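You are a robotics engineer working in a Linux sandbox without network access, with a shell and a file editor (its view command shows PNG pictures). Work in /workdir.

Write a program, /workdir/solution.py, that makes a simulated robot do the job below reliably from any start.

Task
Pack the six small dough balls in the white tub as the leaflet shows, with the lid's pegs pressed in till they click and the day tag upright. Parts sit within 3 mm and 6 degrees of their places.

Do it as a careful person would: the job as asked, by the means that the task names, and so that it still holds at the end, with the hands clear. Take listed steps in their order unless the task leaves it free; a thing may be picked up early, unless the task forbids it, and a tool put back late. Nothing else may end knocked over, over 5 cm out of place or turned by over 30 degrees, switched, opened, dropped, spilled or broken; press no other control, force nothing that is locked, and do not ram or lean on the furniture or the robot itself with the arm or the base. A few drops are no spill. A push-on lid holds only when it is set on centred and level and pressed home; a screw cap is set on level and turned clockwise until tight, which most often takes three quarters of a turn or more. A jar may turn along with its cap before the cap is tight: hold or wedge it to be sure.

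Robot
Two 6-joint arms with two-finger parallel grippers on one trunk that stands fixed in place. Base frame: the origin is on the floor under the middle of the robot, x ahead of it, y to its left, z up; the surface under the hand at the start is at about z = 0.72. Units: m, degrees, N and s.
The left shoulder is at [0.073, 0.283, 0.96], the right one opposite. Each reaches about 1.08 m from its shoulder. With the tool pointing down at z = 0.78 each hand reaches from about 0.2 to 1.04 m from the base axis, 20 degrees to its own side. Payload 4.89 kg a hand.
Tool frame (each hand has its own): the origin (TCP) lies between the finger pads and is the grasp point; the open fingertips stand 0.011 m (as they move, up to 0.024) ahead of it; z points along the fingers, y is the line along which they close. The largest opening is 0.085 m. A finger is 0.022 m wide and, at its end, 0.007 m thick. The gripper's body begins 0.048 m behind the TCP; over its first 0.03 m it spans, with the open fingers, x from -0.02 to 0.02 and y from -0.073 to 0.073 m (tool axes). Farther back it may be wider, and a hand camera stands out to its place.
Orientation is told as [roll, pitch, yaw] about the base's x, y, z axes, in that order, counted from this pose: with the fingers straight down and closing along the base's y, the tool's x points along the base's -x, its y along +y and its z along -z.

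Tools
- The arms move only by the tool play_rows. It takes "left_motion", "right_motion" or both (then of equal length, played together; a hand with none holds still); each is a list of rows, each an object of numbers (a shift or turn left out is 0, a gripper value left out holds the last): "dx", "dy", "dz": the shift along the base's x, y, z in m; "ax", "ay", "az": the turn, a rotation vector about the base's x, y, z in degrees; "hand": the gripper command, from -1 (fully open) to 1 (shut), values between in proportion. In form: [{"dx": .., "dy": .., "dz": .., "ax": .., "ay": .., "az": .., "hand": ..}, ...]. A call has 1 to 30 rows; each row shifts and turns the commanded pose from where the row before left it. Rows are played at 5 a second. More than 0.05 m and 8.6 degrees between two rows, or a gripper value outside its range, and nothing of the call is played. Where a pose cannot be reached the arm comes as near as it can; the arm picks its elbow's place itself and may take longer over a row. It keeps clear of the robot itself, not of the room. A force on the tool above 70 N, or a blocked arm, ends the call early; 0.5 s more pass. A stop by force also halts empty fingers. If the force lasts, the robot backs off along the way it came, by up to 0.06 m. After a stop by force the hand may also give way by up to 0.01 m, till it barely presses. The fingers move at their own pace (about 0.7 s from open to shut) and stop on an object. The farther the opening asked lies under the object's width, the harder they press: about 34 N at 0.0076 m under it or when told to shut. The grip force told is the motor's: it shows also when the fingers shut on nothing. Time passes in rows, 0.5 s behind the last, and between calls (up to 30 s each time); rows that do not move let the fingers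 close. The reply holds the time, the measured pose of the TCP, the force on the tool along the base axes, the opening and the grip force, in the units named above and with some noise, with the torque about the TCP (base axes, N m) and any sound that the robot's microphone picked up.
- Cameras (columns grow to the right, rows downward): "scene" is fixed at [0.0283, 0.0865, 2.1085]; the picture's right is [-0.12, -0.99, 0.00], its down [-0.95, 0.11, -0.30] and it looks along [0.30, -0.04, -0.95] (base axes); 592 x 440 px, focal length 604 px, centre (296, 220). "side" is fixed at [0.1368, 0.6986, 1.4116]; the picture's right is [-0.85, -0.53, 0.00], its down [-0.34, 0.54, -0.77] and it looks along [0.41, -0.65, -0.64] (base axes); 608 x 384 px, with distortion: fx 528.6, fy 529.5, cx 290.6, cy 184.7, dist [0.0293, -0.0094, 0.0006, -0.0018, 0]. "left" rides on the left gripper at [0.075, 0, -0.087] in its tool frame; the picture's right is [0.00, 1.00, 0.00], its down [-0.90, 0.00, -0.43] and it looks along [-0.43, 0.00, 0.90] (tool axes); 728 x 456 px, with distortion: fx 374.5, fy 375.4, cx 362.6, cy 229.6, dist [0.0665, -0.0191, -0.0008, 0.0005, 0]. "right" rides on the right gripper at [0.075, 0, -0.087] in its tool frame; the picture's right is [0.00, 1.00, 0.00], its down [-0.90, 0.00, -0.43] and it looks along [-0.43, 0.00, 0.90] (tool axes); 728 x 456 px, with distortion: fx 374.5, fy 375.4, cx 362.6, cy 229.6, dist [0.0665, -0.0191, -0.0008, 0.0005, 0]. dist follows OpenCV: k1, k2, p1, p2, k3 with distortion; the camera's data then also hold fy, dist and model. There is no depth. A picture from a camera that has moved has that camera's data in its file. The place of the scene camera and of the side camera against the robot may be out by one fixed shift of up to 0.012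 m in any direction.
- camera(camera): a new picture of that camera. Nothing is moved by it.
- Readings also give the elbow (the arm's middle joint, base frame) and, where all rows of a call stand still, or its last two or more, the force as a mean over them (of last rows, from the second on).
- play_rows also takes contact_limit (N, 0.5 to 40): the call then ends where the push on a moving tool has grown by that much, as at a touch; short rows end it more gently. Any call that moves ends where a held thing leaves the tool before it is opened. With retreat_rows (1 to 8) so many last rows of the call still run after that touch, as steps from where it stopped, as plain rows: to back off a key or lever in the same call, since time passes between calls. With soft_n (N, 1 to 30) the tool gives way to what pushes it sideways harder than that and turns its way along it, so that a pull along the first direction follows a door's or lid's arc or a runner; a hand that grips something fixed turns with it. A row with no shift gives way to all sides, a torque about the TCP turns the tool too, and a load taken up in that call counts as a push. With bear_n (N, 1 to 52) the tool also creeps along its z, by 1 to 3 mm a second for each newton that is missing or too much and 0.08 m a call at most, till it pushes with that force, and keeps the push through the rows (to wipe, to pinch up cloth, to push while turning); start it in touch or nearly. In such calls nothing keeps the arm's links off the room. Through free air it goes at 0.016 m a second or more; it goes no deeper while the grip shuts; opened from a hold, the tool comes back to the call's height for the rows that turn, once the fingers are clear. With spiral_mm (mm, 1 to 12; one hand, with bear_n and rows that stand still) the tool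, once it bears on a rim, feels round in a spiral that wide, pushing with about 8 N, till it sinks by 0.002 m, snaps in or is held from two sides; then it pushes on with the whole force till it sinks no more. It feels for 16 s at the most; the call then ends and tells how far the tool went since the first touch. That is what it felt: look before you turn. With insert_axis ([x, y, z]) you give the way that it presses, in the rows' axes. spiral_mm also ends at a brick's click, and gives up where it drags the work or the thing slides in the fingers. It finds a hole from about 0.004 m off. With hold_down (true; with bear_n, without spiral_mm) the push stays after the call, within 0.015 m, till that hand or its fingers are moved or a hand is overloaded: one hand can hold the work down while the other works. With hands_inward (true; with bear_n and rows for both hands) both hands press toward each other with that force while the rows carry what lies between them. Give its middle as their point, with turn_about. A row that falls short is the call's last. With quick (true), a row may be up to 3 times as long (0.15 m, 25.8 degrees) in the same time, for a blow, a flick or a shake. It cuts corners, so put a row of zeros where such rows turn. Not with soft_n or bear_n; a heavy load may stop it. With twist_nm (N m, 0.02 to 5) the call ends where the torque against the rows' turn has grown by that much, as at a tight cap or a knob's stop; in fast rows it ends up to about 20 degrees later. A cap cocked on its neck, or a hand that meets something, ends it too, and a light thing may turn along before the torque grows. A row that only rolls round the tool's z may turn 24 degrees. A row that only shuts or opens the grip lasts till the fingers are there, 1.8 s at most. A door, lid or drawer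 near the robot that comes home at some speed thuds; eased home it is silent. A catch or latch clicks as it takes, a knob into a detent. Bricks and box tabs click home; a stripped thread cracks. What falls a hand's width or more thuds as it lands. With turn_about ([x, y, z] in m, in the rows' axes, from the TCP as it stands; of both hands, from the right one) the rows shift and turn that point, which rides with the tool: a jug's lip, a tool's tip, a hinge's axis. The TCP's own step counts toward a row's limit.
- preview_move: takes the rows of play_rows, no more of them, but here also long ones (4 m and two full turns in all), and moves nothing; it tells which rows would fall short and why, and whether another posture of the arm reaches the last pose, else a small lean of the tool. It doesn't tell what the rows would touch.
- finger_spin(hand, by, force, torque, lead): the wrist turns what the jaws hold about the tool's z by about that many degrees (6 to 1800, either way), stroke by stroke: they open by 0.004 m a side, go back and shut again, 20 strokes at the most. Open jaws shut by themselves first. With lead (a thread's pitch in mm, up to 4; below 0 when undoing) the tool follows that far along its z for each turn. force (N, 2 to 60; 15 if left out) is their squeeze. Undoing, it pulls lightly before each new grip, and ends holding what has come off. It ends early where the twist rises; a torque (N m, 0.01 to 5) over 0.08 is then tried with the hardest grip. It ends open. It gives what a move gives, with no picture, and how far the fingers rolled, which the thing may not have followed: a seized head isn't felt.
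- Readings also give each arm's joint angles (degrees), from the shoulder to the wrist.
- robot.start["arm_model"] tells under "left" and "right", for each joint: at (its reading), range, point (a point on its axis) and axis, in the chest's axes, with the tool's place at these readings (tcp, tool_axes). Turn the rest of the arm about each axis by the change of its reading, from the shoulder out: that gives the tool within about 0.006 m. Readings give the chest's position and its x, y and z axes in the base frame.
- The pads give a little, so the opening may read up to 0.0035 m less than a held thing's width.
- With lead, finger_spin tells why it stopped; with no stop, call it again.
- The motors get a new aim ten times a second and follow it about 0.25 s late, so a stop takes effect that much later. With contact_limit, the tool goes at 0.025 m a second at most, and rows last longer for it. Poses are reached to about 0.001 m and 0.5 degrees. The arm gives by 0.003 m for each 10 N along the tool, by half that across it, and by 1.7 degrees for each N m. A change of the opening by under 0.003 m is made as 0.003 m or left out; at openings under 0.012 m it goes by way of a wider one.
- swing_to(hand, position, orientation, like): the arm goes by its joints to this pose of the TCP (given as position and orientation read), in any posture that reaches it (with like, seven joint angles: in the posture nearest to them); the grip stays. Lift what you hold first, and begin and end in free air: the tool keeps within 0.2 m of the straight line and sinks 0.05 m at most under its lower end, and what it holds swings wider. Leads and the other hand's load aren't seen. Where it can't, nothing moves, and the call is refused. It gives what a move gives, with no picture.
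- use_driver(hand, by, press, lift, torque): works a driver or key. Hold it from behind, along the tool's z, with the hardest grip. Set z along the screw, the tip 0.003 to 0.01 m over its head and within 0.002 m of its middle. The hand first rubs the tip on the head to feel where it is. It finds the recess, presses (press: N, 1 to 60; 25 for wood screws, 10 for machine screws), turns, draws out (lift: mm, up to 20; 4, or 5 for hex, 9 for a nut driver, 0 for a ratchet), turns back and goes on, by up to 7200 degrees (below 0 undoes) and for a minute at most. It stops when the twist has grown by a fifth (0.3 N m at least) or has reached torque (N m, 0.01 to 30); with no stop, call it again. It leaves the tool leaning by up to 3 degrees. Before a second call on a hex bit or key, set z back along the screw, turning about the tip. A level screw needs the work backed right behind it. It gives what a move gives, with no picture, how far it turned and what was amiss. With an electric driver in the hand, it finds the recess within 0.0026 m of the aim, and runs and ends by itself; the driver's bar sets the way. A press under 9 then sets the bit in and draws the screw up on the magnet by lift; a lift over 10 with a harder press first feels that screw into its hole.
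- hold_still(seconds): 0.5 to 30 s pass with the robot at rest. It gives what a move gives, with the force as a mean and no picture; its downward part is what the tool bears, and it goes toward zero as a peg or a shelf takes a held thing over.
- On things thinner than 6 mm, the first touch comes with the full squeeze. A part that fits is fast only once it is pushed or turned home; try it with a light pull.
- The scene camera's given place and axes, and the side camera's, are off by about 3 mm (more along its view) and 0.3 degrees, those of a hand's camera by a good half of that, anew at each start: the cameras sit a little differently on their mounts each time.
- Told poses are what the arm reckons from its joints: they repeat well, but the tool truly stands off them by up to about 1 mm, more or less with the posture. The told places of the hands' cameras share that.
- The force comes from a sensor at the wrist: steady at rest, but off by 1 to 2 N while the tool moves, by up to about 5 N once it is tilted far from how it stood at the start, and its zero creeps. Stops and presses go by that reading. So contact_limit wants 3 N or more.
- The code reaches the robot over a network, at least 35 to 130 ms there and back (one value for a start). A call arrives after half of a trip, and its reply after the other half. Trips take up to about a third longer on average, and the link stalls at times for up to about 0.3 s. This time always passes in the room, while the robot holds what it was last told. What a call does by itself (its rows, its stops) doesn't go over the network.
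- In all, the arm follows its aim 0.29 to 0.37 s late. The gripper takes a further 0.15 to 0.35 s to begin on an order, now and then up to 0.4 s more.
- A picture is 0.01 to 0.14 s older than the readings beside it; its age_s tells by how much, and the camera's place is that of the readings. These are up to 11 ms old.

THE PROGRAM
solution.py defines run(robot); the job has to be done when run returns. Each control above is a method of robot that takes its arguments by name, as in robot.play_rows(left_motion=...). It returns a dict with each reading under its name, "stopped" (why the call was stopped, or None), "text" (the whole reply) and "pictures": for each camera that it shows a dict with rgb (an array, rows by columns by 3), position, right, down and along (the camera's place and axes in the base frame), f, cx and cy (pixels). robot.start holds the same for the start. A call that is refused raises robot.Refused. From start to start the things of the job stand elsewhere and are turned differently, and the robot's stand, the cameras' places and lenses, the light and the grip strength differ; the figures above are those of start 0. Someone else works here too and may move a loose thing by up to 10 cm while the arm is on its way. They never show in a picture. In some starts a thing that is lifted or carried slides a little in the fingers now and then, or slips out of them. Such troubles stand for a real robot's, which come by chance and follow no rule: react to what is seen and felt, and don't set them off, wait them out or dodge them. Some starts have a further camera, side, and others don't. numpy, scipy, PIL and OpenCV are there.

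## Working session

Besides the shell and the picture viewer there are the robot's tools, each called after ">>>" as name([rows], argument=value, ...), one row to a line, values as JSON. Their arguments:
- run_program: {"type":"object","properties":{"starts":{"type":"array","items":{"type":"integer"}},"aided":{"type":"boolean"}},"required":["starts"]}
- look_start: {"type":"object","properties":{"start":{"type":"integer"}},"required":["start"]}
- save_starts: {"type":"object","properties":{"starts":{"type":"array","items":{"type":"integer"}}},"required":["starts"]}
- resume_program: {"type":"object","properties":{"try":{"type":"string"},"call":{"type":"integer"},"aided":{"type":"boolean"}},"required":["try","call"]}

Start 0 reads:
clock: 0.0
left_position: [0.6686, 0.345, 1.0024]
left_orientation: [0.0, 0.0, 0.0]
left_force: [0.0, 0.0, 0.0]
left_moment: [0.0, 0.0, 0.0]
left_finger_gap: 0.0853
left_grip_force: 0.0
left_joint angles: [-5.6, 17.2, 0.0, 90.9, 108.1, 90.0, -5.6]
left_elbow: [0.1858, 0.4251, 1.3662]
right_position: [0.6967, -0.257, 0.9707]
right_orientation: [0.0, 0.0, 0.0]
right_force: [0.0, 0.0, 0.0]
right_moment: [0.0, 0.0, 0.0]
right_finger_gap: 0.0853
right_grip_force: 0.1
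right_joint angles: [2.6, 24.4, 0.0, 85.7, 110.1, 90.0, 2.6]
right_elbow: [0.2351, -0.4049, 1.3469]
chest position: [-0.0, -0.0001, 0.96]
chest axes: [[1.0, 0.0, 0.0], [0.0, 1.0, 0.0], [0.0, 0.0, 1.0]]
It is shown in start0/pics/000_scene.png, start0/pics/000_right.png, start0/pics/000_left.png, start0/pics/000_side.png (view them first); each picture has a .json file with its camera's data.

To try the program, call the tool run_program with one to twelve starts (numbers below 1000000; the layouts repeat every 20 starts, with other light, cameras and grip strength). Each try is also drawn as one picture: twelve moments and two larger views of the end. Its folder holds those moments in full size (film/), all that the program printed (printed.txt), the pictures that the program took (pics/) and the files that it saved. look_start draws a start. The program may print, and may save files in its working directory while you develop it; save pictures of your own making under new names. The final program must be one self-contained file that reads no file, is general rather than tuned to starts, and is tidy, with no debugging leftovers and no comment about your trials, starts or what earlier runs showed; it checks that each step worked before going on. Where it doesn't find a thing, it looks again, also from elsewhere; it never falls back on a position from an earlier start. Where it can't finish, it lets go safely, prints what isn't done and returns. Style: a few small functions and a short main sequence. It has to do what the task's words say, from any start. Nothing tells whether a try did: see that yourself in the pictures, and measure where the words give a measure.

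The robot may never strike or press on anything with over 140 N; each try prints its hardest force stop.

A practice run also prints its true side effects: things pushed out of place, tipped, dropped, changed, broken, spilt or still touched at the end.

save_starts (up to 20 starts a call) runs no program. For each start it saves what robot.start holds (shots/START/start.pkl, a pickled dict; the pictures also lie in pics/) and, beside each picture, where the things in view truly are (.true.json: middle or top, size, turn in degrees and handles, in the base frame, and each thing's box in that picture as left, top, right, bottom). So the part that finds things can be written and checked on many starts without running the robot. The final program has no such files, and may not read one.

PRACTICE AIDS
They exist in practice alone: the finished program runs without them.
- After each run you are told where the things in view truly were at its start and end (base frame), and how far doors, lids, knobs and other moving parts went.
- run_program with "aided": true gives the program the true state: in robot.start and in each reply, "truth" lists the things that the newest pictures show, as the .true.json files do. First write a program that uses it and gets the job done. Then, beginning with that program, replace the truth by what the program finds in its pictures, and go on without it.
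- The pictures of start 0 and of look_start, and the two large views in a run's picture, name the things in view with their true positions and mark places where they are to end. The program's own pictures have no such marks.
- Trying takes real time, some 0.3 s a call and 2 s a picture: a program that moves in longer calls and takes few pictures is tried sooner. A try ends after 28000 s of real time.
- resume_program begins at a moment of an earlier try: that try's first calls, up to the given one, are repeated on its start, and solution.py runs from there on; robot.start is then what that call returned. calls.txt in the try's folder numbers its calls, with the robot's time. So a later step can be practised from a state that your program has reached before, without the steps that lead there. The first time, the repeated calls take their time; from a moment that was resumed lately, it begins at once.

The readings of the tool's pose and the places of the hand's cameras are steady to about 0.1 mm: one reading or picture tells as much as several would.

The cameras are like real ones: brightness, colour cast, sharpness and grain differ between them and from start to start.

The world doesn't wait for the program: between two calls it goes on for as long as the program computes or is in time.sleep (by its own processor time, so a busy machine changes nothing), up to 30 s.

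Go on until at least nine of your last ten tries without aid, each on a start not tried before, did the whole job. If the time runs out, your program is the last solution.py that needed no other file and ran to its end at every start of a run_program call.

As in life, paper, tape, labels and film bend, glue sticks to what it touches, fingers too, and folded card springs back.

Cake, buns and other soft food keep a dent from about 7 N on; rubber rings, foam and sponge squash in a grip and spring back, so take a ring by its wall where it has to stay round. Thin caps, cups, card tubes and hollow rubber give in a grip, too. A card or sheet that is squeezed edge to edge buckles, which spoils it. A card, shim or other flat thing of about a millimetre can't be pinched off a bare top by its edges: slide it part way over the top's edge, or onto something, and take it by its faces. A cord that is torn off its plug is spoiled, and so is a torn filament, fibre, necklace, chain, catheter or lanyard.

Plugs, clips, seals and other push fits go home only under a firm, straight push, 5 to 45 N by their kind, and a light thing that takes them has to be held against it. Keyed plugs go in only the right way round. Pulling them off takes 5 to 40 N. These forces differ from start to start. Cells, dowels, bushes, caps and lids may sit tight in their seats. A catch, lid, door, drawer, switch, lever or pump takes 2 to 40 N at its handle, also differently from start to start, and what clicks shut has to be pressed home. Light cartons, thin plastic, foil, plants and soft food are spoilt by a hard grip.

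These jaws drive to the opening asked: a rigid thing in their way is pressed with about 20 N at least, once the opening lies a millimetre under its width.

```bash
cd /workdir; ls -laR . | head -50; cat start0/pics/*.json
```

```text
.:
total 16
drwxr-xr-x  4 agent agent 4096 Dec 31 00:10 .
drwxr-xr-x 22 root  root  4096 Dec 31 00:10 ..
drwxr-xr-x  2 agent agent 4096 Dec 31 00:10 pics
drwxr-xr-x  3 agent agent 4096 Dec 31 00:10 start0

./pics:
total 8
drwxr-xr-x 2 agent agent 4096 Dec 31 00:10 .
drwxr-xr-x 4 agent agent 4096 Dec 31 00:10 ..

./start0:
total 12
drwxr-xr-x 3 agent agent 4096 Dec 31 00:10 .
drwxr-xr-x 4 agent agent 4096 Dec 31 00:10 ..
drwxr-xr-x 2 agent agent 4096 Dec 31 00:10 pics

./start0/pics:
total 1620
drwxr-xr-x 2 agent agent   4096 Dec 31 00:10 .
drwxr-xr-x 3 agent agent   4096 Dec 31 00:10 ..
-rw-r--r-- 1 agent agent    274 Jan  1  1970 000_left.json
-rw-r--r-- 1 agent agent 371233 Jan  1  1970 000_left.png
-rw-r--r-- 1 agent agent    273 Jan  1  1970 000_right.json
-rw-r--r-- 1 agent agent 480431 Jan  1  1970 000_right.png
-rw-r--r-- 1 agent agent    198 Jan  1  1970 000_scene.json
-rw-r--r-- 1 agent agent 424357 Jan  1  1970 000_scene.png
-rw-r--r-- 1 agent agent    276 Jan  1  1970 000_side.json
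-rw-r--r-- 1 agent agent 351629 Jan  1  1970 000_side.png
{"position": [0.5938, 0.3449, 1.0904], "right": [0.0007, 1.0, 0.0025], "down": [0.9035, -0.0017, 0.4285], "along": [0.4285, 0.0019, -0.9035], "f": 374.5, "cx": 362.6, "cy": 229.6, "fy": 375.4, "dist": [0.0665, -0.0191, -0.0008, 0.0005, 0], "model": "radial", "age_s": 0.068}{"position": [0.6218, -0.2574, 1.0582], "right": [0.0006, 1.0, 0.0026], "down": [0.9037, -0.0017, 0.428], "along": [0.428, 0.0022, -0.9037], "f": 374.5, "cx": 362.6, "cy": 229.6, "fy": 375.4, "dist": [0.0665, -0.0191, -0.0008, 0.0005, 0], "model": "radial", "age_s": 0.095}{"position": [0.0283, 0.0865, 2.1085], "right": [-0.119, -0.9929, 0.0], "down": [-0.9468, 0.1135, -0.3011], "along": [0.2989, -0.0358, -0.9536], "f": 604.4, "cx": 296.0, "cy": 220.0, "age_s": 0.089}{"position": [0.1368, 0.6986, 1.4116], "right": [-0.8453, -0.5344, 0.0], "down": [-0.3403, 0.5383, -0.771], "along": [0.412, -0.6517, -0.6368], "f": 528.6, "cx": 290.6, "cy": 184.7, "fy": 529.5, "dist": [0.0293, -0.0094, 0.0006, -0.0018, 0], "model": "radial", "age_s": 0.071}
```

View /workdir/start0/pics/000_scene.png

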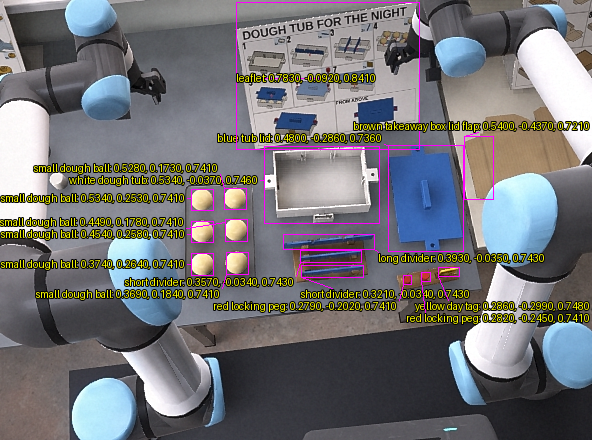

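View /workdir/start0/pics/000_right.png

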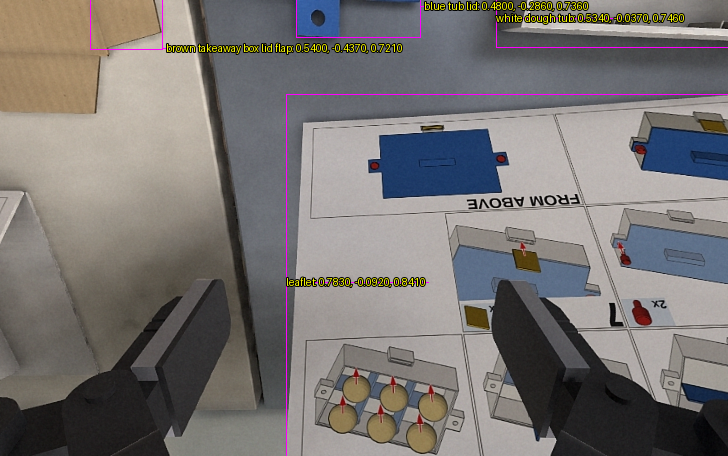

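View /workdir/start0/pics/000_left.png

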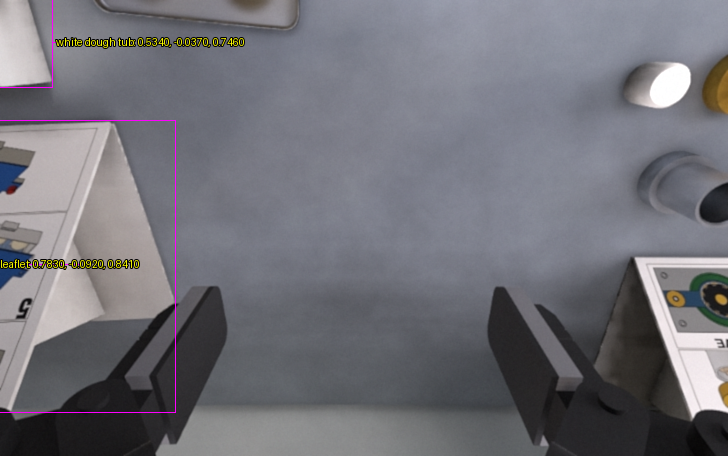

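View /workdir/start0/pics/000_side.png

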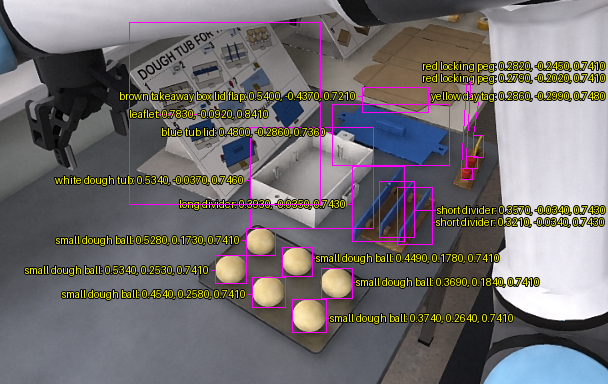

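>>> save_starts(starts=[0,1,2,3,4,5,6,7,8,9,10,11,12,13,14,15,16,17,18,19])

```text
shots/0: start.pkl, pics/000_scene.true.json, pics/000_right.true.json, pics/000_left.true.json, pics/000_side.true.json
shots/1: start.pkl, pics/000_scene.true.json, pics/000_right.true.json, pics/000_left.true.json, pics/000_side.true.json
shots/2: start.pkl, pics/000_scene.true.json, pics/000_right.true.json, pics/000_left.true.json, pics/000_side.true.json
shots/3: start.pkl, pics/000_scene.true.json, pics/000_right.true.json, pics/000_left.true.json, pics/000_side.true.json
shots/4: start.pkl, pics/000_scene.true.json, pics/000_right.true.json, pics/000_left.true.json, pics/000_side.true.json
shots/5: start.pkl, pics/000_scene.true.json, pics/000_right.true.json, pics/000_left.true.json, pics/000_side.true.json
shots/6: start.pkl, pics/000_scene.true.json, pics/000_right.true.json, pics/000_left.true.json, pics/000_side.true.json
shots/7: start.pkl, pics/000_scene.true.json, pics/000_right.true.json, pics/000_left.true.json, pics/000_side.true.json
shots/8: start.pkl, pics/000_scene.true.json, pics/000_right.true.json, pics/000_left.true.json, pics/000_side.true.json
shots/9: start.pkl, pics/000_scene.true.json, pics/000_right.true.json, pics/000_left.true.json, pics/000_side.true.json
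shots/10: start.pkl, pics/000_scene.true.json, pics/000_right.true.json, pics/000_left.true.json, pics/000_side.true.json
shots/11: start.pkl, pics/000_scene.true.json, pics/000_right.true.json, pics/000_left.true.json, pics/000_side.true.json
shots/12: start.pkl, pics/000_scene.true.json, pics/000_right.true.json, pics/000_left.true.json, pics/000_side.true.json
shots/13: start.pkl, pics/000_scene.true.json, pics/000_right.true.json, pics/000_left.true.json, pics/000_side.true.json
shots/14: start.pkl, pics/000_scene.true.json, pics/000_right.true.json, pics/000_left.true.json, pics/000_side.true.json
shots/15: start.pkl, pics/000_scene.true.json, pics/000_right.true.json, pics/000_left.true.json, pics/000_side.true.json
shots/16: start.pkl, pics/000_scene.true.json, pics/000_right.true.json, pics/000_left.true.json, pics/000_side.true.json
shots/17: start.pkl, pics/000_scene.true.json, pics/000_right.true.json, pics/000_left.true.json, pics/000_side.true.json
shots/18: start.pkl, pics/000_scene.true.json, pics/000_right.true.json, pics/000_left.true.json, pics/000_side.true.json
shots/19: start.pkl, pics/000_scene.true.json, pics/000_right.true.json, pics/000_left.true.json, pics/000_side.true.json
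```

```bash
cd /workdir; ls -R shots | head -40; cat shots/0/pics/*scene*.true.json; nproc; free -g; python -V; python -c "import cv2,scipy,numpy;print(cv2.__version__,scipy.__version__,numpy.__version__)"; pip list 2>/dev/null
```

```text
shots:
0
1
10
11
12
13
14
15
16
17
18
19
2
3
4
5
6
7
8
9

shots/0:
pics
start.pkl

shots/0/pics:
000_left.json
000_left.png
000_left.true.json
000_right.json
000_right.png
000_right.true.json
000_scene.json
000_scene.png
000_scene.true.json
000_side.json
000_side.png
000_side.true.json

{"time_s": 0.0, "things": [{"name": "white dough tub", "centre": [0.534, -0.037, 0.746], "size": [0.272, 0.17, 0.052], "yaw": -93.0, "tilt": 0, "foot_top_z": [0.72, 0.772], "box": [264, 146, 379, 223]}, {"name": "long divider", "centre": [0.393, -0.035, 0.743], "size": [0.213, 0.004, 0.034], "yaw": -91.0, "tilt": 0, "foot_top_z": [0.726, 0.76], "box": [283, 234, 374, 249]}, {"name": "short divider", "centre": [0.357, -0.034, 0.743], "size": [0.143, 0.004, 0.034], "yaw": -91.0, "tilt": 0, "foot_top_z": [0.726, 0.76], "box": [300, 250, 361, 262]}, {"name": "short divider", "centre": [0.321, -0.034, 0.743], "size": [0.143, 0.004, 0.034], "yaw": -91.0, "tilt": 0, "foot_top_z": [0.726, 0.76], "box": [301, 265, 363, 277]}, {"name": "small dough ball", "centre": [0.374, 0.264, 0.741], "size": [0.052, 0.052, 0.034], "yaw": 86.0, "tilt": 0, "foot_top_z": [0.724, 0.757], "box": [191, 253, 213, 275]}, {"name": "small dough ball", "centre": [0.369, 0.184, 0.741], "size": [0.052, 0.052, 0.034], "yaw": 136.0, "tilt": 0, "foot_top_z": [0.724, 0.757], "box": [226, 252, 248, 274]}, {"name": "small dough ball", "centre": [0.454, 0.258, 0.741], "size": [0.052, 0.052, 0.034], "yaw": -174.0, "tilt": 0, "foot_top_z": [0.724, 0.757], "box": [191, 221, 213, 242]}, {"name": "small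 dough ball", "centre": [0.449, 0.178, 0.741], "size": [0.052, 0.052, 0.034], "yaw": -124.0, "tilt": 0, "foot_top_z": [0.724, 0.757], "box": [225, 219, 247, 241]}, {"name": "small dough ball", "centre": [0.534, 0.253, 0.741], "size": [0.052, 0.052, 0.034], "yaw": -74.0, "tilt": 0, "foot_top_z": [0.724, 0.757], "box": [191, 189, 213, 210]}, {"name": "small dough ball", "centre": [0.528, 0.173, 0.741], "size": [0.052, 0.052, 0.034], "yaw": -24.0, "tilt": 0, "foot_top_z": [0.724, 0.757], "box": [224, 188, 246, 209]}, {"name": "blue tub lid", "centre": [0.48, -0.286, 0.736], "size": [0.272, 0.152, 0.032], "yaw": -2.0, "tilt": 0, "foot_top_z": [0.72, 0.752], "box": [388, 145, 463, 251]}, {"name": "yellow day tag", "centre": [0.286, -0.299, 0.748], "size": [0.04, 0.004, 0.046], "yaw": -86.0, "tilt": 0, "foot_top_z": [0.725, 0.771], "box": [438, 267, 459, 276]}, {"name": "red locking peg", "centre": [0.279, -0.202, 0.741], "size": [0.018, 0.018, 0.032], "yaw": 94.0, "tilt": 0, "foot_top_z": [0.725, 0.756], "box": [403, 275, 411, 284]}, {"name": "red locking peg", "centre": [0.282, -0.245, 0.741], "size": [0.018, 0.018, 0.032], "yaw": 94.0, "tilt": 0, "foot_top_z": [0.725, 0.756], "box": [421, 272, 430, 281]}, {"name": "leaflet", "centre": [0.783, -0.092, 0.841], "size": [0.42, 0.227, 0.242], "yaw": -87.0, "tilt": 0, "foot_top_z": [0.72, 0.962], "box": [236, 2, 419, 149]}, {"name": "brown takeaway box lid flap", "centre": [0.54, -0.437, 0.721], "handles": [[0.54, -0.422, 0.721]], "moves": "turns", "axis": [1.0, 0.0, 0.0], "pivot": [0.54, -0.459, 0.721], "now": 0.0, "shut_open": [90.0, 0.0], "box": [464, 136, 493, 199]}]}2
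               total        used        free      shared  buff/cache   available
Mem:               3           0           3           0           0           3
Swap:              0           0           0
Python 3.13.15
4.12.0 1.16.1 2.3.5
```

```bash
cd /workdir; cat > show.py <<'E'
import json,pickle,glob
for s in range(20):
    d=pickle.load(open(f'shots/{s}/start.pkl','rb'))
    th={}
    for f in glob.glob(f'shots/{s}/pics/*.true.json'):
        for t in json.load(open(f))['things']:
            th[(t['name'],tuple(t['centre']))]=t
    print('---',s,list(d['pictures']),d['left_position'],d['right_position'], d['pictures']['scene']['position'], d['pictures']['scene']['rgb'].shape)
    for k in sorted(th):
        t=th[k]; print('  ',t['name'],t['centre'],t.get('size'),t.get('yaw'),t.get('tilt'),t.get('foot_top_z'))
E
python show.py | head -150; python -c "
import pickle;d=pickle.load(open('shots/0/start.pkl','rb'))
for k,v in d.items():
    if k!='pictures':print(k,v)
print({k:v for k,v in d['pictures']['left'].items() if k!='rgb'})
"
```

```text
--- 0 ['scene', 'right', 'left', 'side'] [0.6686, 0.345, 1.0024] [0.6967, -0.257, 0.9707] [0.0283 0.0865 2.1085] (440, 592, 3)
   blue tub lid [0.48, -0.286, 0.736] [0.272, 0.152, 0.032] -2.0 0 [0.72, 0.752]
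   brown takeaway box lid flap [0.54, -0.437, 0.721] None None None None
   leaflet [0.783, -0.092, 0.841] [0.42, 0.227, 0.242] -87.0 0 [0.72, 0.962]
   long divider [0.393, -0.035, 0.743] [0.213, 0.004, 0.034] -91.0 0 [0.726, 0.76]
   red locking peg [0.279, -0.202, 0.741] [0.018, 0.018, 0.032] 94.0 0 [0.725, 0.756]
   red locking peg [0.282, -0.245, 0.741] [0.018, 0.018, 0.032] 94.0 0 [0.725, 0.756]
   short divider [0.321, -0.034, 0.743] [0.143, 0.004, 0.034] -91.0 0 [0.726, 0.76]
   short divider [0.357, -0.034, 0.743] [0.143, 0.004, 0.034] -91.0 0 [0.726, 0.76]
   small dough ball [0.369, 0.184, 0.741] [0.052, 0.052, 0.034] 136.0 0 [0.724, 0.757]
   small dough ball [0.374, 0.264, 0.741] [0.052, 0.052, 0.034] 86.0 0 [0.724, 0.757]
   small dough ball [0.449, 0.178, 0.741] [0.052, 0.052, 0.034] -124.0 0 [0.724, 0.757]
   small dough ball [0.454, 0.258, 0.741] [0.052, 0.052, 0.034] -174.0 0 [0.724, 0.757]
   small dough ball [0.528, 0.173, 0.741] [0.052, 0.052, 0.034] -24.0 0 [0.724, 0.757]
   small dough ball [0.534, 0.253, 0.741] [0.052, 0.052, 0.034] -74.0 0 [0.724, 0.757]
   white dough tub [0.534, -0.037, 0.746] [0.272, 0.17, 0.052] -93.0 0 [0.72, 0.772]
   yellow day tag [0.286, -0.299, 0.748] [0.04, 0.004, 0.046] -86.0 0 [0.725, 0.771]
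--- 1 ['scene', 'right', 'left', 'side'] [0.5389, 0.1545, 1.0754] [0.5786, -0.3017, 1.0539] [0.2253 0.0199 1.7517] (440, 592, 3)
   blue tub lid [0.638, -0.32, 0.736] [0.272, 0.152, 0.032] 1.0 0 [0.72, 0.752]
   long divider [0.512, -0.093, 0.743] [0.213, 0.004, 0.034] -81.0 0 [0.726, 0.76]
   oiled steel tray [0.575, 0.201, 0.724] [0.165, 0.25, 0.008] -101.0 0 [0.72, 0.728]
   peg holder [0.456, -0.328, 0.729] [0.14, 0.036, 0.018] -89.0 0 [0.72, 0.738]
   red locking peg [0.455, -0.273, 0.741] [0.018, 0.018, 0.032] 91.0 0 [0.725, 0.756]
   red locking peg [0.456, -0.316, 0.741] [0.018, 0.018, 0.032] 91.0 0 [0.725, 0.756]
   short divider [0.44, -0.104, 0.743] [0.143, 0.004, 0.034] -81.0 0 [0.726, 0.76]
   short divider [0.476, -0.099, 0.743] [0.143, 0.004, 0.034] -81.0 0 [0.726, 0.76]
   small dough ball [0.489, 0.176, 0.741] [0.052, 0.052, 0.034] 129.0 0 [0.724, 0.757]
   small dough ball [0.504, 0.255, 0.741] [0.052, 0.052, 0.034] 79.0 0 [0.724, 0.757]
   small dough ball [0.568, 0.161, 0.741] [0.052, 0.052, 0.034] -131.0 0 [0.724, 0.757]
   small dough ball [0.583, 0.24, 0.741] [0.052, 0.052, 0.034] 179.0 0 [0.724, 0.757]
   small dough ball [0.646, 0.146, 0.741] [0.052, 0.052, 0.034] -31.0 0 [0.724, 0.757]
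   small dough ball [0.661, 0.225, 0.741] [0.052, 0.052, 0.034] -81.0 0 [0.724, 0.757]
   white dough tub [0.668, -0.076, 0.746] [0.272, 0.17, 0.052] -96.0 0 [0.72, 0.772]
   yellow day tag [0.456, -0.37, 0.748] [0.04, 0.004, 0.046] -89.0 0 [0.725, 0.771]
--- 2 ['scene', 'right', 'left', 'side'] [0.5127, 0.3702, 1.0267] [0.555, -0.0798, 1.0108] [0.1925 0.2024 1.8003] (440, 592, 3)
   blue tub lid [0.434, -0.247, 0.736] [0.272, 0.152, 0.032] -3.0 0 [0.72, 0.752]
   leaflet [0.733, 0.096, 0.841] [0.42, 0.227, 0.242] -97.0 0 [0.72, 0.962]
   long divider [0.332, 0.014, 0.743] [0.213, 0.004, 0.034] -86.0 0 [0.726, 0.76]
   oiled steel tray [0.364, 0.298, 0.724] [0.165, 0.25, 0.008] -58.0 0 [0.72, 0.728]
   red locking peg [0.234, -0.136, 0.741] [0.018, 0.018, 0.032] 93.0 0 [0.725, 0.756]
   red locking peg [0.236, -0.179, 0.741] [0.018, 0.018, 0.032] 93.0 0 [0.725, 0.756]
   short divider [0.261, 0.01, 0.743] [0.143, 0.004, 0.034] -86.0 0 [0.726, 0.76]
   short divider [0.296, 0.012, 0.743] [0.143, 0.004, 0.034] -86.0 0 [0.726, 0.76]
   small dough ball [0.275, 0.29, 0.741] [0.052, 0.052, 0.034] 122.0 0 [0.724, 0.757]
   small dough ball [0.317, 0.222, 0.741] [0.052, 0.052, 0.034] 172.0 0 [0.724, 0.757]
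   small dough ball [0.343, 0.332, 0.741] [0.052, 0.052, 0.034] -138.0 0 [0.724, 0.757]
   small dough ball [0.385, 0.264, 0.741] [0.052, 0.052, 0.034] -88.0 0 [0.724, 0.757]
   small dough ball [0.411, 0.374, 0.741] [0.052, 0.052, 0.034] -38.0 0 [0.724, 0.757]
   small dough ball [0.453, 0.306, 0.741] [0.052, 0.052, 0.034] 12.0 0 [0.724, 0.757]
   white dough tub [0.465, -0.004, 0.746] [0.272, 0.17, 0.052] -86.0 0 [0.72, 0.772]
   yellow day tag [0.239, -0.233, 0.748] [0.04, 0.004, 0.046] -87.0 0 [0.725, 0.771]
--- 3 ['scene', 'right', 'left', 'side'] [0.4842, 0.3663, 1.0695] [0.5828, -0.2084, 1.074] [0.1083 0.0716 1.7718] (440, 592, 3)
   blue tub lid [0.544, -0.241, 0.736] [0.272, 0.152, 0.032] -5.0 0 [0.72, 0.752]
   brown takeaway box lid flap [0.59, -0.387, 0.721] None None None None
   long divider [0.416, 0.064, 0.743] [0.213, 0.004, 0.034] -89.0 0 [0.726, 0.76]
   oiled steel tray [0.523, 0.291, 0.724] [0.165, 0.25, 0.008] -101.0 0 [0.72, 0.728]
   red locking peg [0.336, -0.186, 0.741] [0.018, 0.018, 0.032] 104.0 0 [0.725, 0.756]
   red locking peg [0.346, -0.228, 0.741] [0.018, 0.018, 0.032] 104.0 0 [0.725, 0.756]
   short divider [0.344, 0.063, 0.743] [0.143, 0.004, 0.034] -89.0 0 [0.726, 0.76]
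   short divider [0.38, 0.063, 0.743] [0.143, 0.004, 0.034] -89.0 0 [0.726, 0.76]
   small dough ball [0.437, 0.267, 0.741] [0.052, 0.052, 0.034] 129.0 0 [0.724, 0.757]
   small dough ball [0.452, 0.345, 0.741] [0.052, 0.052, 0.034] 79.0 0 [0.724, 0.757]
   small dough ball [0.515, 0.252, 0.741] [0.052, 0.052, 0.034] -131.0 0 [0.724, 0.757]
   small dough ball [0.53, 0.33, 0.741] [0.052, 0.052, 0.034] 179.0 0 [0.724, 0.757]
   small dough ball [0.594, 0.237, 0.741] [0.052, 0.052, 0.034] -31.0 0 [0.724, 0.757]
   small dough ball [0.609, 0.315, 0.741] [0.052, 0.052, 0.034] -81.0 0 [0.724, 0.757]
   white dough tub [0.567, 0.01, 0.746] [0.272, 0.17, 0.052] -95.0 0 [0.72, 0.772]
   yellow day tag [0.359, -0.28, 0.748] [0.04, 0.004, 0.046] -76.0 0 [0.725, 0.771]
--- 4 ['scene', 'right', 'left', 'side'] [0.5859, 0.3924, 1.0754] [0.5365, -0.1628, 0.9769] [ 0.1257 -0.0526  1.8263] (440, 592, 3)
   blue tub lid [0.478, -0.243, 0.736] [0.272, 0.152, 0.032] 0.0 0 [0.72, 0.752]
   brown takeaway box lid flap [0.49, -0.387, 0.721] None None None None
   leaflet [0.688, 0.107, 0.841] [0.42, 0.227, 0.242] -84.0 0 [0.72, 0.962]
   long divider [0.314, -0.042, 0.743] [0.213, 0.004, 0.034] -90.0 0 [0.726, 0.76]
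   red locking peg [0.267, -0.183, 0.741] [0.018, 0.018, 0.032] 96.0 0 [0.725, 0.756]
   red locking peg [0.272, -0.226, 0.741] [0.018, 0.018, 0.032] 96.0 0 [0.725, 0.756]
   short divider [0.243, -0.041, 0.743] [0.143, 0.004, 0.034] -90.0 0 [0.726, 0.76]
   short divider [0.279, -0.041, 0.743] [0.143, 0.004, 0.034] -90.0 0 [0.726, 0.76]
   small dough ball [0.295, 0.243, 0.741] [0.052, 0.052, 0.034] 136.0 0 [0.724, 0.757]
   small dough ball [0.301, 0.323, 0.741] [0.052, 0.052, 0.034] 86.0 0 [0.724, 0.757]
   small dough ball [0.375, 0.238, 0.741] [0.052, 0.052, 0.034] -124.0 0 [0.724, 0.757]
   small dough ball [0.38, 0.317, 0.741] [0.052, 0.052, 0.034] -174.0 0 [0.724, 0.757]
   small dough ball [0.455, 0.232, 0.741] [0.052, 0.052, 0.034] -24.0 0 [0.724, 0.757]
   small dough ball [0.46, 0.312, 0.741] [0.052, 0.052, 0.034] -74.0 0 [0.724, 0.757]
   white dough tub [0.439, 0.0, 0.746] [0.272, 0.17, 0.052] -89.0 0 [0.72, 0.772]
   yellow day tag [0.278, -0.28, 0.748] [0.04, 0.004, 0.046] -84.0 0 [0.725, 0.771]
--- 5 ['scene', 'right', 'left', 'side'] [0.6415, 0.288, 1.0734] [0.5289, -0.1847, 1.048] [ 0.1927 -0.0403  1.8466] (440, 592, 3)
   blue tub lid [0.605, -0.332, 0.736] [0.272, 0.152, 0.032] -5.0 0 [0.72, 0.752]
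   divider rack [0.374, -0.068, 0.729] [0.17, 0.1, 0.018] -92.0 0 [0.72, 0.738]
   long divider [0.41, -0.069, 0.743] [0.213, 0.004, 0.034] -92.0 0 [0.726, 0.76]
   peg holder [0.355, -0.274, 0.729] [0.14, 0.036, 0.018] -90.0 0 [0.72, 0.738]
   red locking peg [0.355, -0.262, 0.741] [0.018, 0.018, 0.032] 90.0 0 [0.725, 0.756]
   red locking peg [0.355, -0.219, 0.741] [0.018, 0.018, 0.032] 90.0 0 [0.725, 0.756]
   short divider [0.338, -0.067, 0.743] [0.143, 0.004, 0.034] -92.0 0 [0.726, 0.76]
   short divider [0.374, -0.068, 0.743] [0.143, 0.004, 0.034] -92.0 0 [0.726, 0.76]
   small dough ball [0.422, 0.212, 0.741] [0.052, 0.052, 0.034] 121.0 0 [0.724, 0.757]
   small dough ball [0.463, 0.143, 0.741] [0.052, 0.052, 0.034] 171.0 0 [0.724, 0.757]
   small dough ball [0.49, 0.253, 0.741] [0.052, 0.052, 0.034] -139.0 0 [0.724, 0.757]
   small dough ball [0.532, 0.185, 0.741] [0.052, 0.052, 0.034] -89.0 0 [0.724, 0.757]
   small dough ball [0.559, 0.295, 0.741] [0.052, 0.052, 0.034] -39.0 0 [0.724, 0.757]
   small dough ball [0.6, 0.226, 0.741] [0.052, 0.052, 0.034] 11.0 0 [0.724, 0.757]
   white dough tub [0.553, -0.075, 0.746] [0.272, 0.17, 0.052] -94.0 0 [0.72, 0.772]
   yellow day tag [0.354, -0.316, 0.748] [0.04, 0.004, 0.046] -90.0 0 [0.725, 0.771]
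--- 6 ['scene', 'right', 'left', 'side'] [0.6804, 0.3635, 1.0102] [0.6872, -0.2515, 0.9755] [0.3393 0.2627 1.78  ] (440, 592, 3)
   blue tub lid [0.587, -0.295, 0.736] [0.272, 0.152, 0.032] 2.0 0 [0.72, 0.752]
   brown takeaway box lid flap [0.64, -0.437, 0.721] None None None None
   leaflet [0.887, -0.121, 0.841] [0.42, 0.227, 0.242] -94.0 0 [0.72, 0.962]
   long divider [0.469, -0.077, 0.743] [0.213, 0.004, 0.034] -81.0 0 [0.726, 0.76]
   red locking peg [0.389, -0.23, 0.741] [0.018, 0.018, 0.032] 92.0 0 [0.725, 0.756]
   red locking peg [0.391, -0.273, 0.741] [0.018, 0.018, 0.032] 92.0 0 [0.725, 0.756]
   short divider [0.398, -0.088, 0.743] [0.143, 0.004, 0.034] -81.0 0 [0.726, 0.76]
   short divider [0.433, -0.083, 0.743] [0.143, 0.004, 0.034] -81.0 0 [0.726, 0.76]
   small dough ball [0.492, 0.193, 0.741] [0.052, 0.052, 0.034] 136.0 0 [0.724, 0.757]
   small dough ball [0.498, 0.272, 0.741] [0.052, 0.052, 0.034] 86.0 0 [0.724, 0.757]
   small dough ball [0.572, 0.187, 0.741] [0.052, 0.052, 0.034] -124.0 0 [0.724, 0.757]
   small dough ball [0.578, 0.267, 0.741] [0.052, 0.052, 0.034] -174.0 0 [0.724, 0.757]
   small dough ball [0.652, 0.182, 0.741] [0.052, 0.052, 0.034] -24.0 0 [0.724, 0.757]
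   small dough ball [0.657, 0.261, 0.741] [0.052, 0.052, 0.034] -74.0 0 [0.724, 0.757]
   white dough tub [0.623, -0.054, 0.746] [0.272, 0.17, 0.052] -86.0 0 [0.72, 0.772]
   yellow day tag [0.393, -0.327, 0.748] [0.04, 0.004, 0.046] -88.0 0 [0.725, 0.771]
--- 7 ['scene', 'right', 'left', 'side'] [0.5454, 0.1294, 1.0144] [0.608, -0.3214, 1.0513] [ 0.184  -0.2367  1.7562] (440, 592, 3)
   blue tub lid [0.595, -0.39, 0.736] [0.272, 0.152, 0.032] 0.0 0 [0.72, 0.752]
   long divider [0.446, -0.129, 0.743] [0.213, 0.004, 0.034] -92.0 0 [0.726, 0.76]
   oiled steel tray [0.589, 0.13, 0.724] [0.165, 0.25, 0.008] -102.0 0 [0.72, 0.728]
   peg holder [0.399, -0.363, 0.729] [0.14, 0.036, 0.018] -88.0 0 [0.72, 0.738]
   red locking peg [0.397, -0.308, 0.741] [0.018, 0.018, 0.032] 92.0 0 [0.725, 0.756]
   red locking peg [0.398, -0.351, 0.741] [0.018, 0.018, 0.032] 92.0 0 [0.725, 0.756]
   short divider [0.374, -0.127, 0.743] [0.143, 0.004, 0.034] -92.0 0 [0.726, 0.76]
   short divider [0.41, -0.128, 0.743] [0.143, 0.004, 0.034] -92.0 0 [0.726, 0.76]
   small dough ball [0.502, 0.108, 0.741] [0.052, 0.052, 0.034] 128.0 0 [0.724, 0.757]
   small dough ball [0.519, 0.186, 0.741] [0.052, 0.052, 0.034] 78.0 0 [0.724, 0.757]
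   small dough ball [0.58, 0.091, 0.741] [0.052, 0.052, 0.034] -132.0 0 [0.724, 0.757]
   small dough ball [0.597, 0.169, 0.741] [0.052, 0.052, 0.034] 178.0 0 [0.724, 0.757]
   small dough ball [0.659, 0.075, 0.741] [0.052, 0.052, 0.034] -32.0 0 [0.724, 0.757]
   small dough ball [0.675, 0.153, 0.741] [0.052, 0.052, 0.034] -82.0 0 [0.724, 0.757]
   white dough tub [0.606, -0.145, 0.746] [0.272, 0.17, 0.052] -99.0 0 [0.72, 0.772]
   yellow day tag [0.4, -0.404, 0.748] [0.04, 0.004, 0.046] -88.0 0 [0.725, 0.771]
--- 8 ['scene', 'right', 'left', 'side'] [0.5716, 0.2301, 1.0273] [0.5773, -0.2373, 1.0651] [ 0.1249 -0.1634  1.7757] (440, 592, 3)
   blue tub lid [0.543, -0.324, 0.736] [0.272, 0.152, 0.032] -10.0 0 [0.72, 0.752]
   leaflet [0.831, -0.165, 0.841] [0.42, 0.227, 0.242] -91.0 0 [0.72, 0.962]
   long divider [0.426, -0.056, 0.743] [0.213, 0.004, 0.034] -107.0 0 [0.726, 0.76]
   oiled steel tray [0.478, 0.201, 0.724] [0.165, 0.25, 0.008] -101.0 0 [0.72, 0.728]
   red locking peg [0.349, -0.251, 0.741] [0.018, 0.018, 0.032] 96.0 0 [0.725, 0.756]
   red locking peg [0.353, -0.294, 0.741] [0.018, 0.018, 0.032] 96.0 0 [0.725, 0.756]
   short divider [0.358, -0.035, 0.743] [0.143, 0.004, 0.034] -107.0 0 [0.726, 0.76]
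   short divider [0.392, -0.045, 0.743] [0.143, 0.004, 0.034] -107.0 0 [0.726, 0.76]
   small dough ball [0.392, 0.177, 0.741] [0.052, 0.052, 0.034] 129.0 0 [0.724, 0.757]
   small dough ball [0.407, 0.255, 0.741] [0.052, 0.052, 0.034] 79.0 0 [0.724, 0.757]
   small dough ball [0.471, 0.162, 0.741] [0.052, 0.052, 0.034] -131.0 0 [0.724, 0.757]
   small dough ball [0.486, 0.24, 0.741] [0.052, 0.052, 0.034] 179.0 0 [0.724, 0.757]
   small dough ball [0.549, 0.147, 0.741] [0.052, 0.052, 0.034] -31.0 0 [0.724, 0.757]
stopped None
text clock: 0.0
left_position: [0.6686, 0.345, 1.0024]
left_orientation: [0.0, 0.0, 0.0]
left_force: [0.0, 0.0, 0.0]
left_moment: [0.0, 0.0, 0.0]
left_finger_gap: 0.0853
left_grip_force: 0.0
left_joint angles: [-5.6, 17.2, 0.0, 90.9, 108.1, 90.0, -5.6]
left_elbow: [0.1858, 0.4251, 1.3662]
right_position: [0.6967, -0.257, 0.9707]
right_orientation: [0.0, 0.0, 0.0]
right_force: [0.0, 0.0, 0.0]
right_moment: [0.0, 0.0, 0.0]
right_finger_gap: 0.0853
right_grip_force: 0.1
right_joint angles: [2.6, 24.4, 0.0, 85.7, 110.1, 90.0, 2.6]
right_elbow: [0.2351, -0.4049, 1.3469]
chest position: [-0.0, -0.0001, 0.96]
chest axes: [[1.0, 0.0, 0.0], [0.0, 1.0, 0.0], [0.0, 0.0, 1.0]]
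clock 0.0
left_position [0.6686, 0.345, 1.0024]
left_orientation [0.0, 0.0, 0.0]
left_force [0.0, 0.0, 0.0]
left_moment [0.0, 0.0, 0.0]
left_finger_gap 0.0853
left_grip_force 0.0
left_joint angles [-5.6, 17.2, 0.0, 90.9, 108.1, 90.0, -5.6]
left_elbow [0.1858, 0.4251, 1.3662]
right_position [0.6967, -0.257, 0.9707]
right_orientation [0.0, 0.0, 0.0]
right_force [0.0, 0.0, 0.0]
right_moment [0.0, 0.0, 0.0]
right_finger_gap 0.0853
right_grip_force 0.1
right_joint angles [2.6, 24.4, 0.0, 85.7, 110.1, 90.0, 2.6]
right_elbow [0.2351, -0.4049, 1.3469]
chest position [-0.0, -0.0001, 0.96]
chest axes [[1.0, 0.0, 0.0], [0.0, 1.0, 0.0], [0.0, 0.0, 1.0]]
arm_model {'left': {'at': [-5.58, 17.2, 0.0, 90.85, 108.06, 90.0, -5.58], 'range': [[-170.0, 170.0], [-95.0, 112.0], [0.0, 0.0], [2.0, 164.0], [-66.0, 273.0], [-170.0, 170.0], [-175.0, 175.0]], 'point': [[0.06, 0.42, 0.0], [0.0734, 0.2827, 0.0], [0.0734, 0.2827, 0.0], [0.1858, 0.4253, 0.406], [0.5567, 0.4615, 0.2845], [0.5691, 0.3351, 0.2845], [0.6686, 0.3449, 0.1845]], 'axis': [[0.0, 0.0, -1.0], [-0.0973, 0.9953, 0.0], [0.0, 0.0, 0.0], [-0.0973, 0.9953, 0.0], [0.0973, -0.9953, 0.0], [0.9953, 0.0973, 0.0001], [-0.0001, 0.0, 1.0]], 'slides': [False, False, False, False, False, False, False], 'tcp': [0.6686, 0.3449, 0.0424], 'tool_axes': [[-1.0, -0.0001, -0.0001], [-0.0001, 1.0, 0.0], [0.0001, 0.0, -1.0]]}, 'right': {'at': [2.59, 24.36, 0.0, 85.71, 110.05, 89.98, 2.57], 'range': [[-170.0, 170.0], [-95.0, 112.0], [0.0, 0.0], [2.0, 164.0], [-66.0, 273.0], [-170.0, 170.0], [-175.0, 175.0]], 'point': [[0.06, -0.42, 0.0], [0.0538, -0.2821, 0.0], [0.0538, -0.2821, 0.0], [0.2348, -0.4051, 0.3872], [0.6026, -0.3885, 0.2526], [0.5969, -0.2616, 0.2526], [0.6968, -0.257, 0.1526]], 'axis': [[0.0, 0.0, 1.0], [-0.0452, 0.999, 0.0], [0.0, 0.0, 0.0],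 [-0.0452, 0.999, 0.0], [0.0452, -0.999, 0.0], [-0.999, -0.0452, 0.0003], [-0.0004, 0.0003, -1.0]], 'slides': [False, False, False, False, False, False, False], 'tcp': [0.6967, -0.257, 0.0106], 'tool_axes': [[-1.0, -0.0004, 0.0004], [-0.0004, 1.0, 0.0003], [-0.0004, 0.0003, -1.0]]}}
{'position': array([0.5938, 0.3449, 1.0904]), 'right': array([7.0e-04, 1.0e+00, 2.5e-03]), 'down': array([ 0.9035, -0.0017,  0.4285]), 'along': array([ 0.4285,  0.0019, -0.9035]), 'f': 374.5, 'cx': 362.6, 'cy': 229.6, 'fy': 375.4, 'dist': array([ 0.0665, -0.0191, -0.0008,  0.0005,  0.    ]), 'model': 'radial', 'age_s': 0.068}Traceback (most recent call last):
  File "/workdir/show.py", line 10, in <module>
    t=th[k]; print('  ',t['name'],t['centre'],t.get('size'),t.get('yaw'),t.get('tilt'),t.get('foot_top_z'))
             ~~~~~^^^^^^^^^^^^^^^^^^^^^^^^^^^^^^^^^^^^^^^^^^^^^^^^^^^^^^^^^^^^^^^^^^^^^^^^^^^^^^^^^^^^^^^^^
BrokenPipeError: [Errno 32] Broken pipe
```

```bash
cd /workdir; python -c "
from PIL import Image
for g in range(0,20,6):
    W=Image.new('RGB',(1900,1000))
    for i,s in enumerate(range(g,min(g+6,20))):
        im=Image.open(f'shots/{s}/pics/000_scene.png'); im.thumbnail((633,500))
        W.paste(im,((i%3)*633,(i//3)*500))
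    W.save(f'pics/m{g}.png')
"
```

```text
(no output)
```

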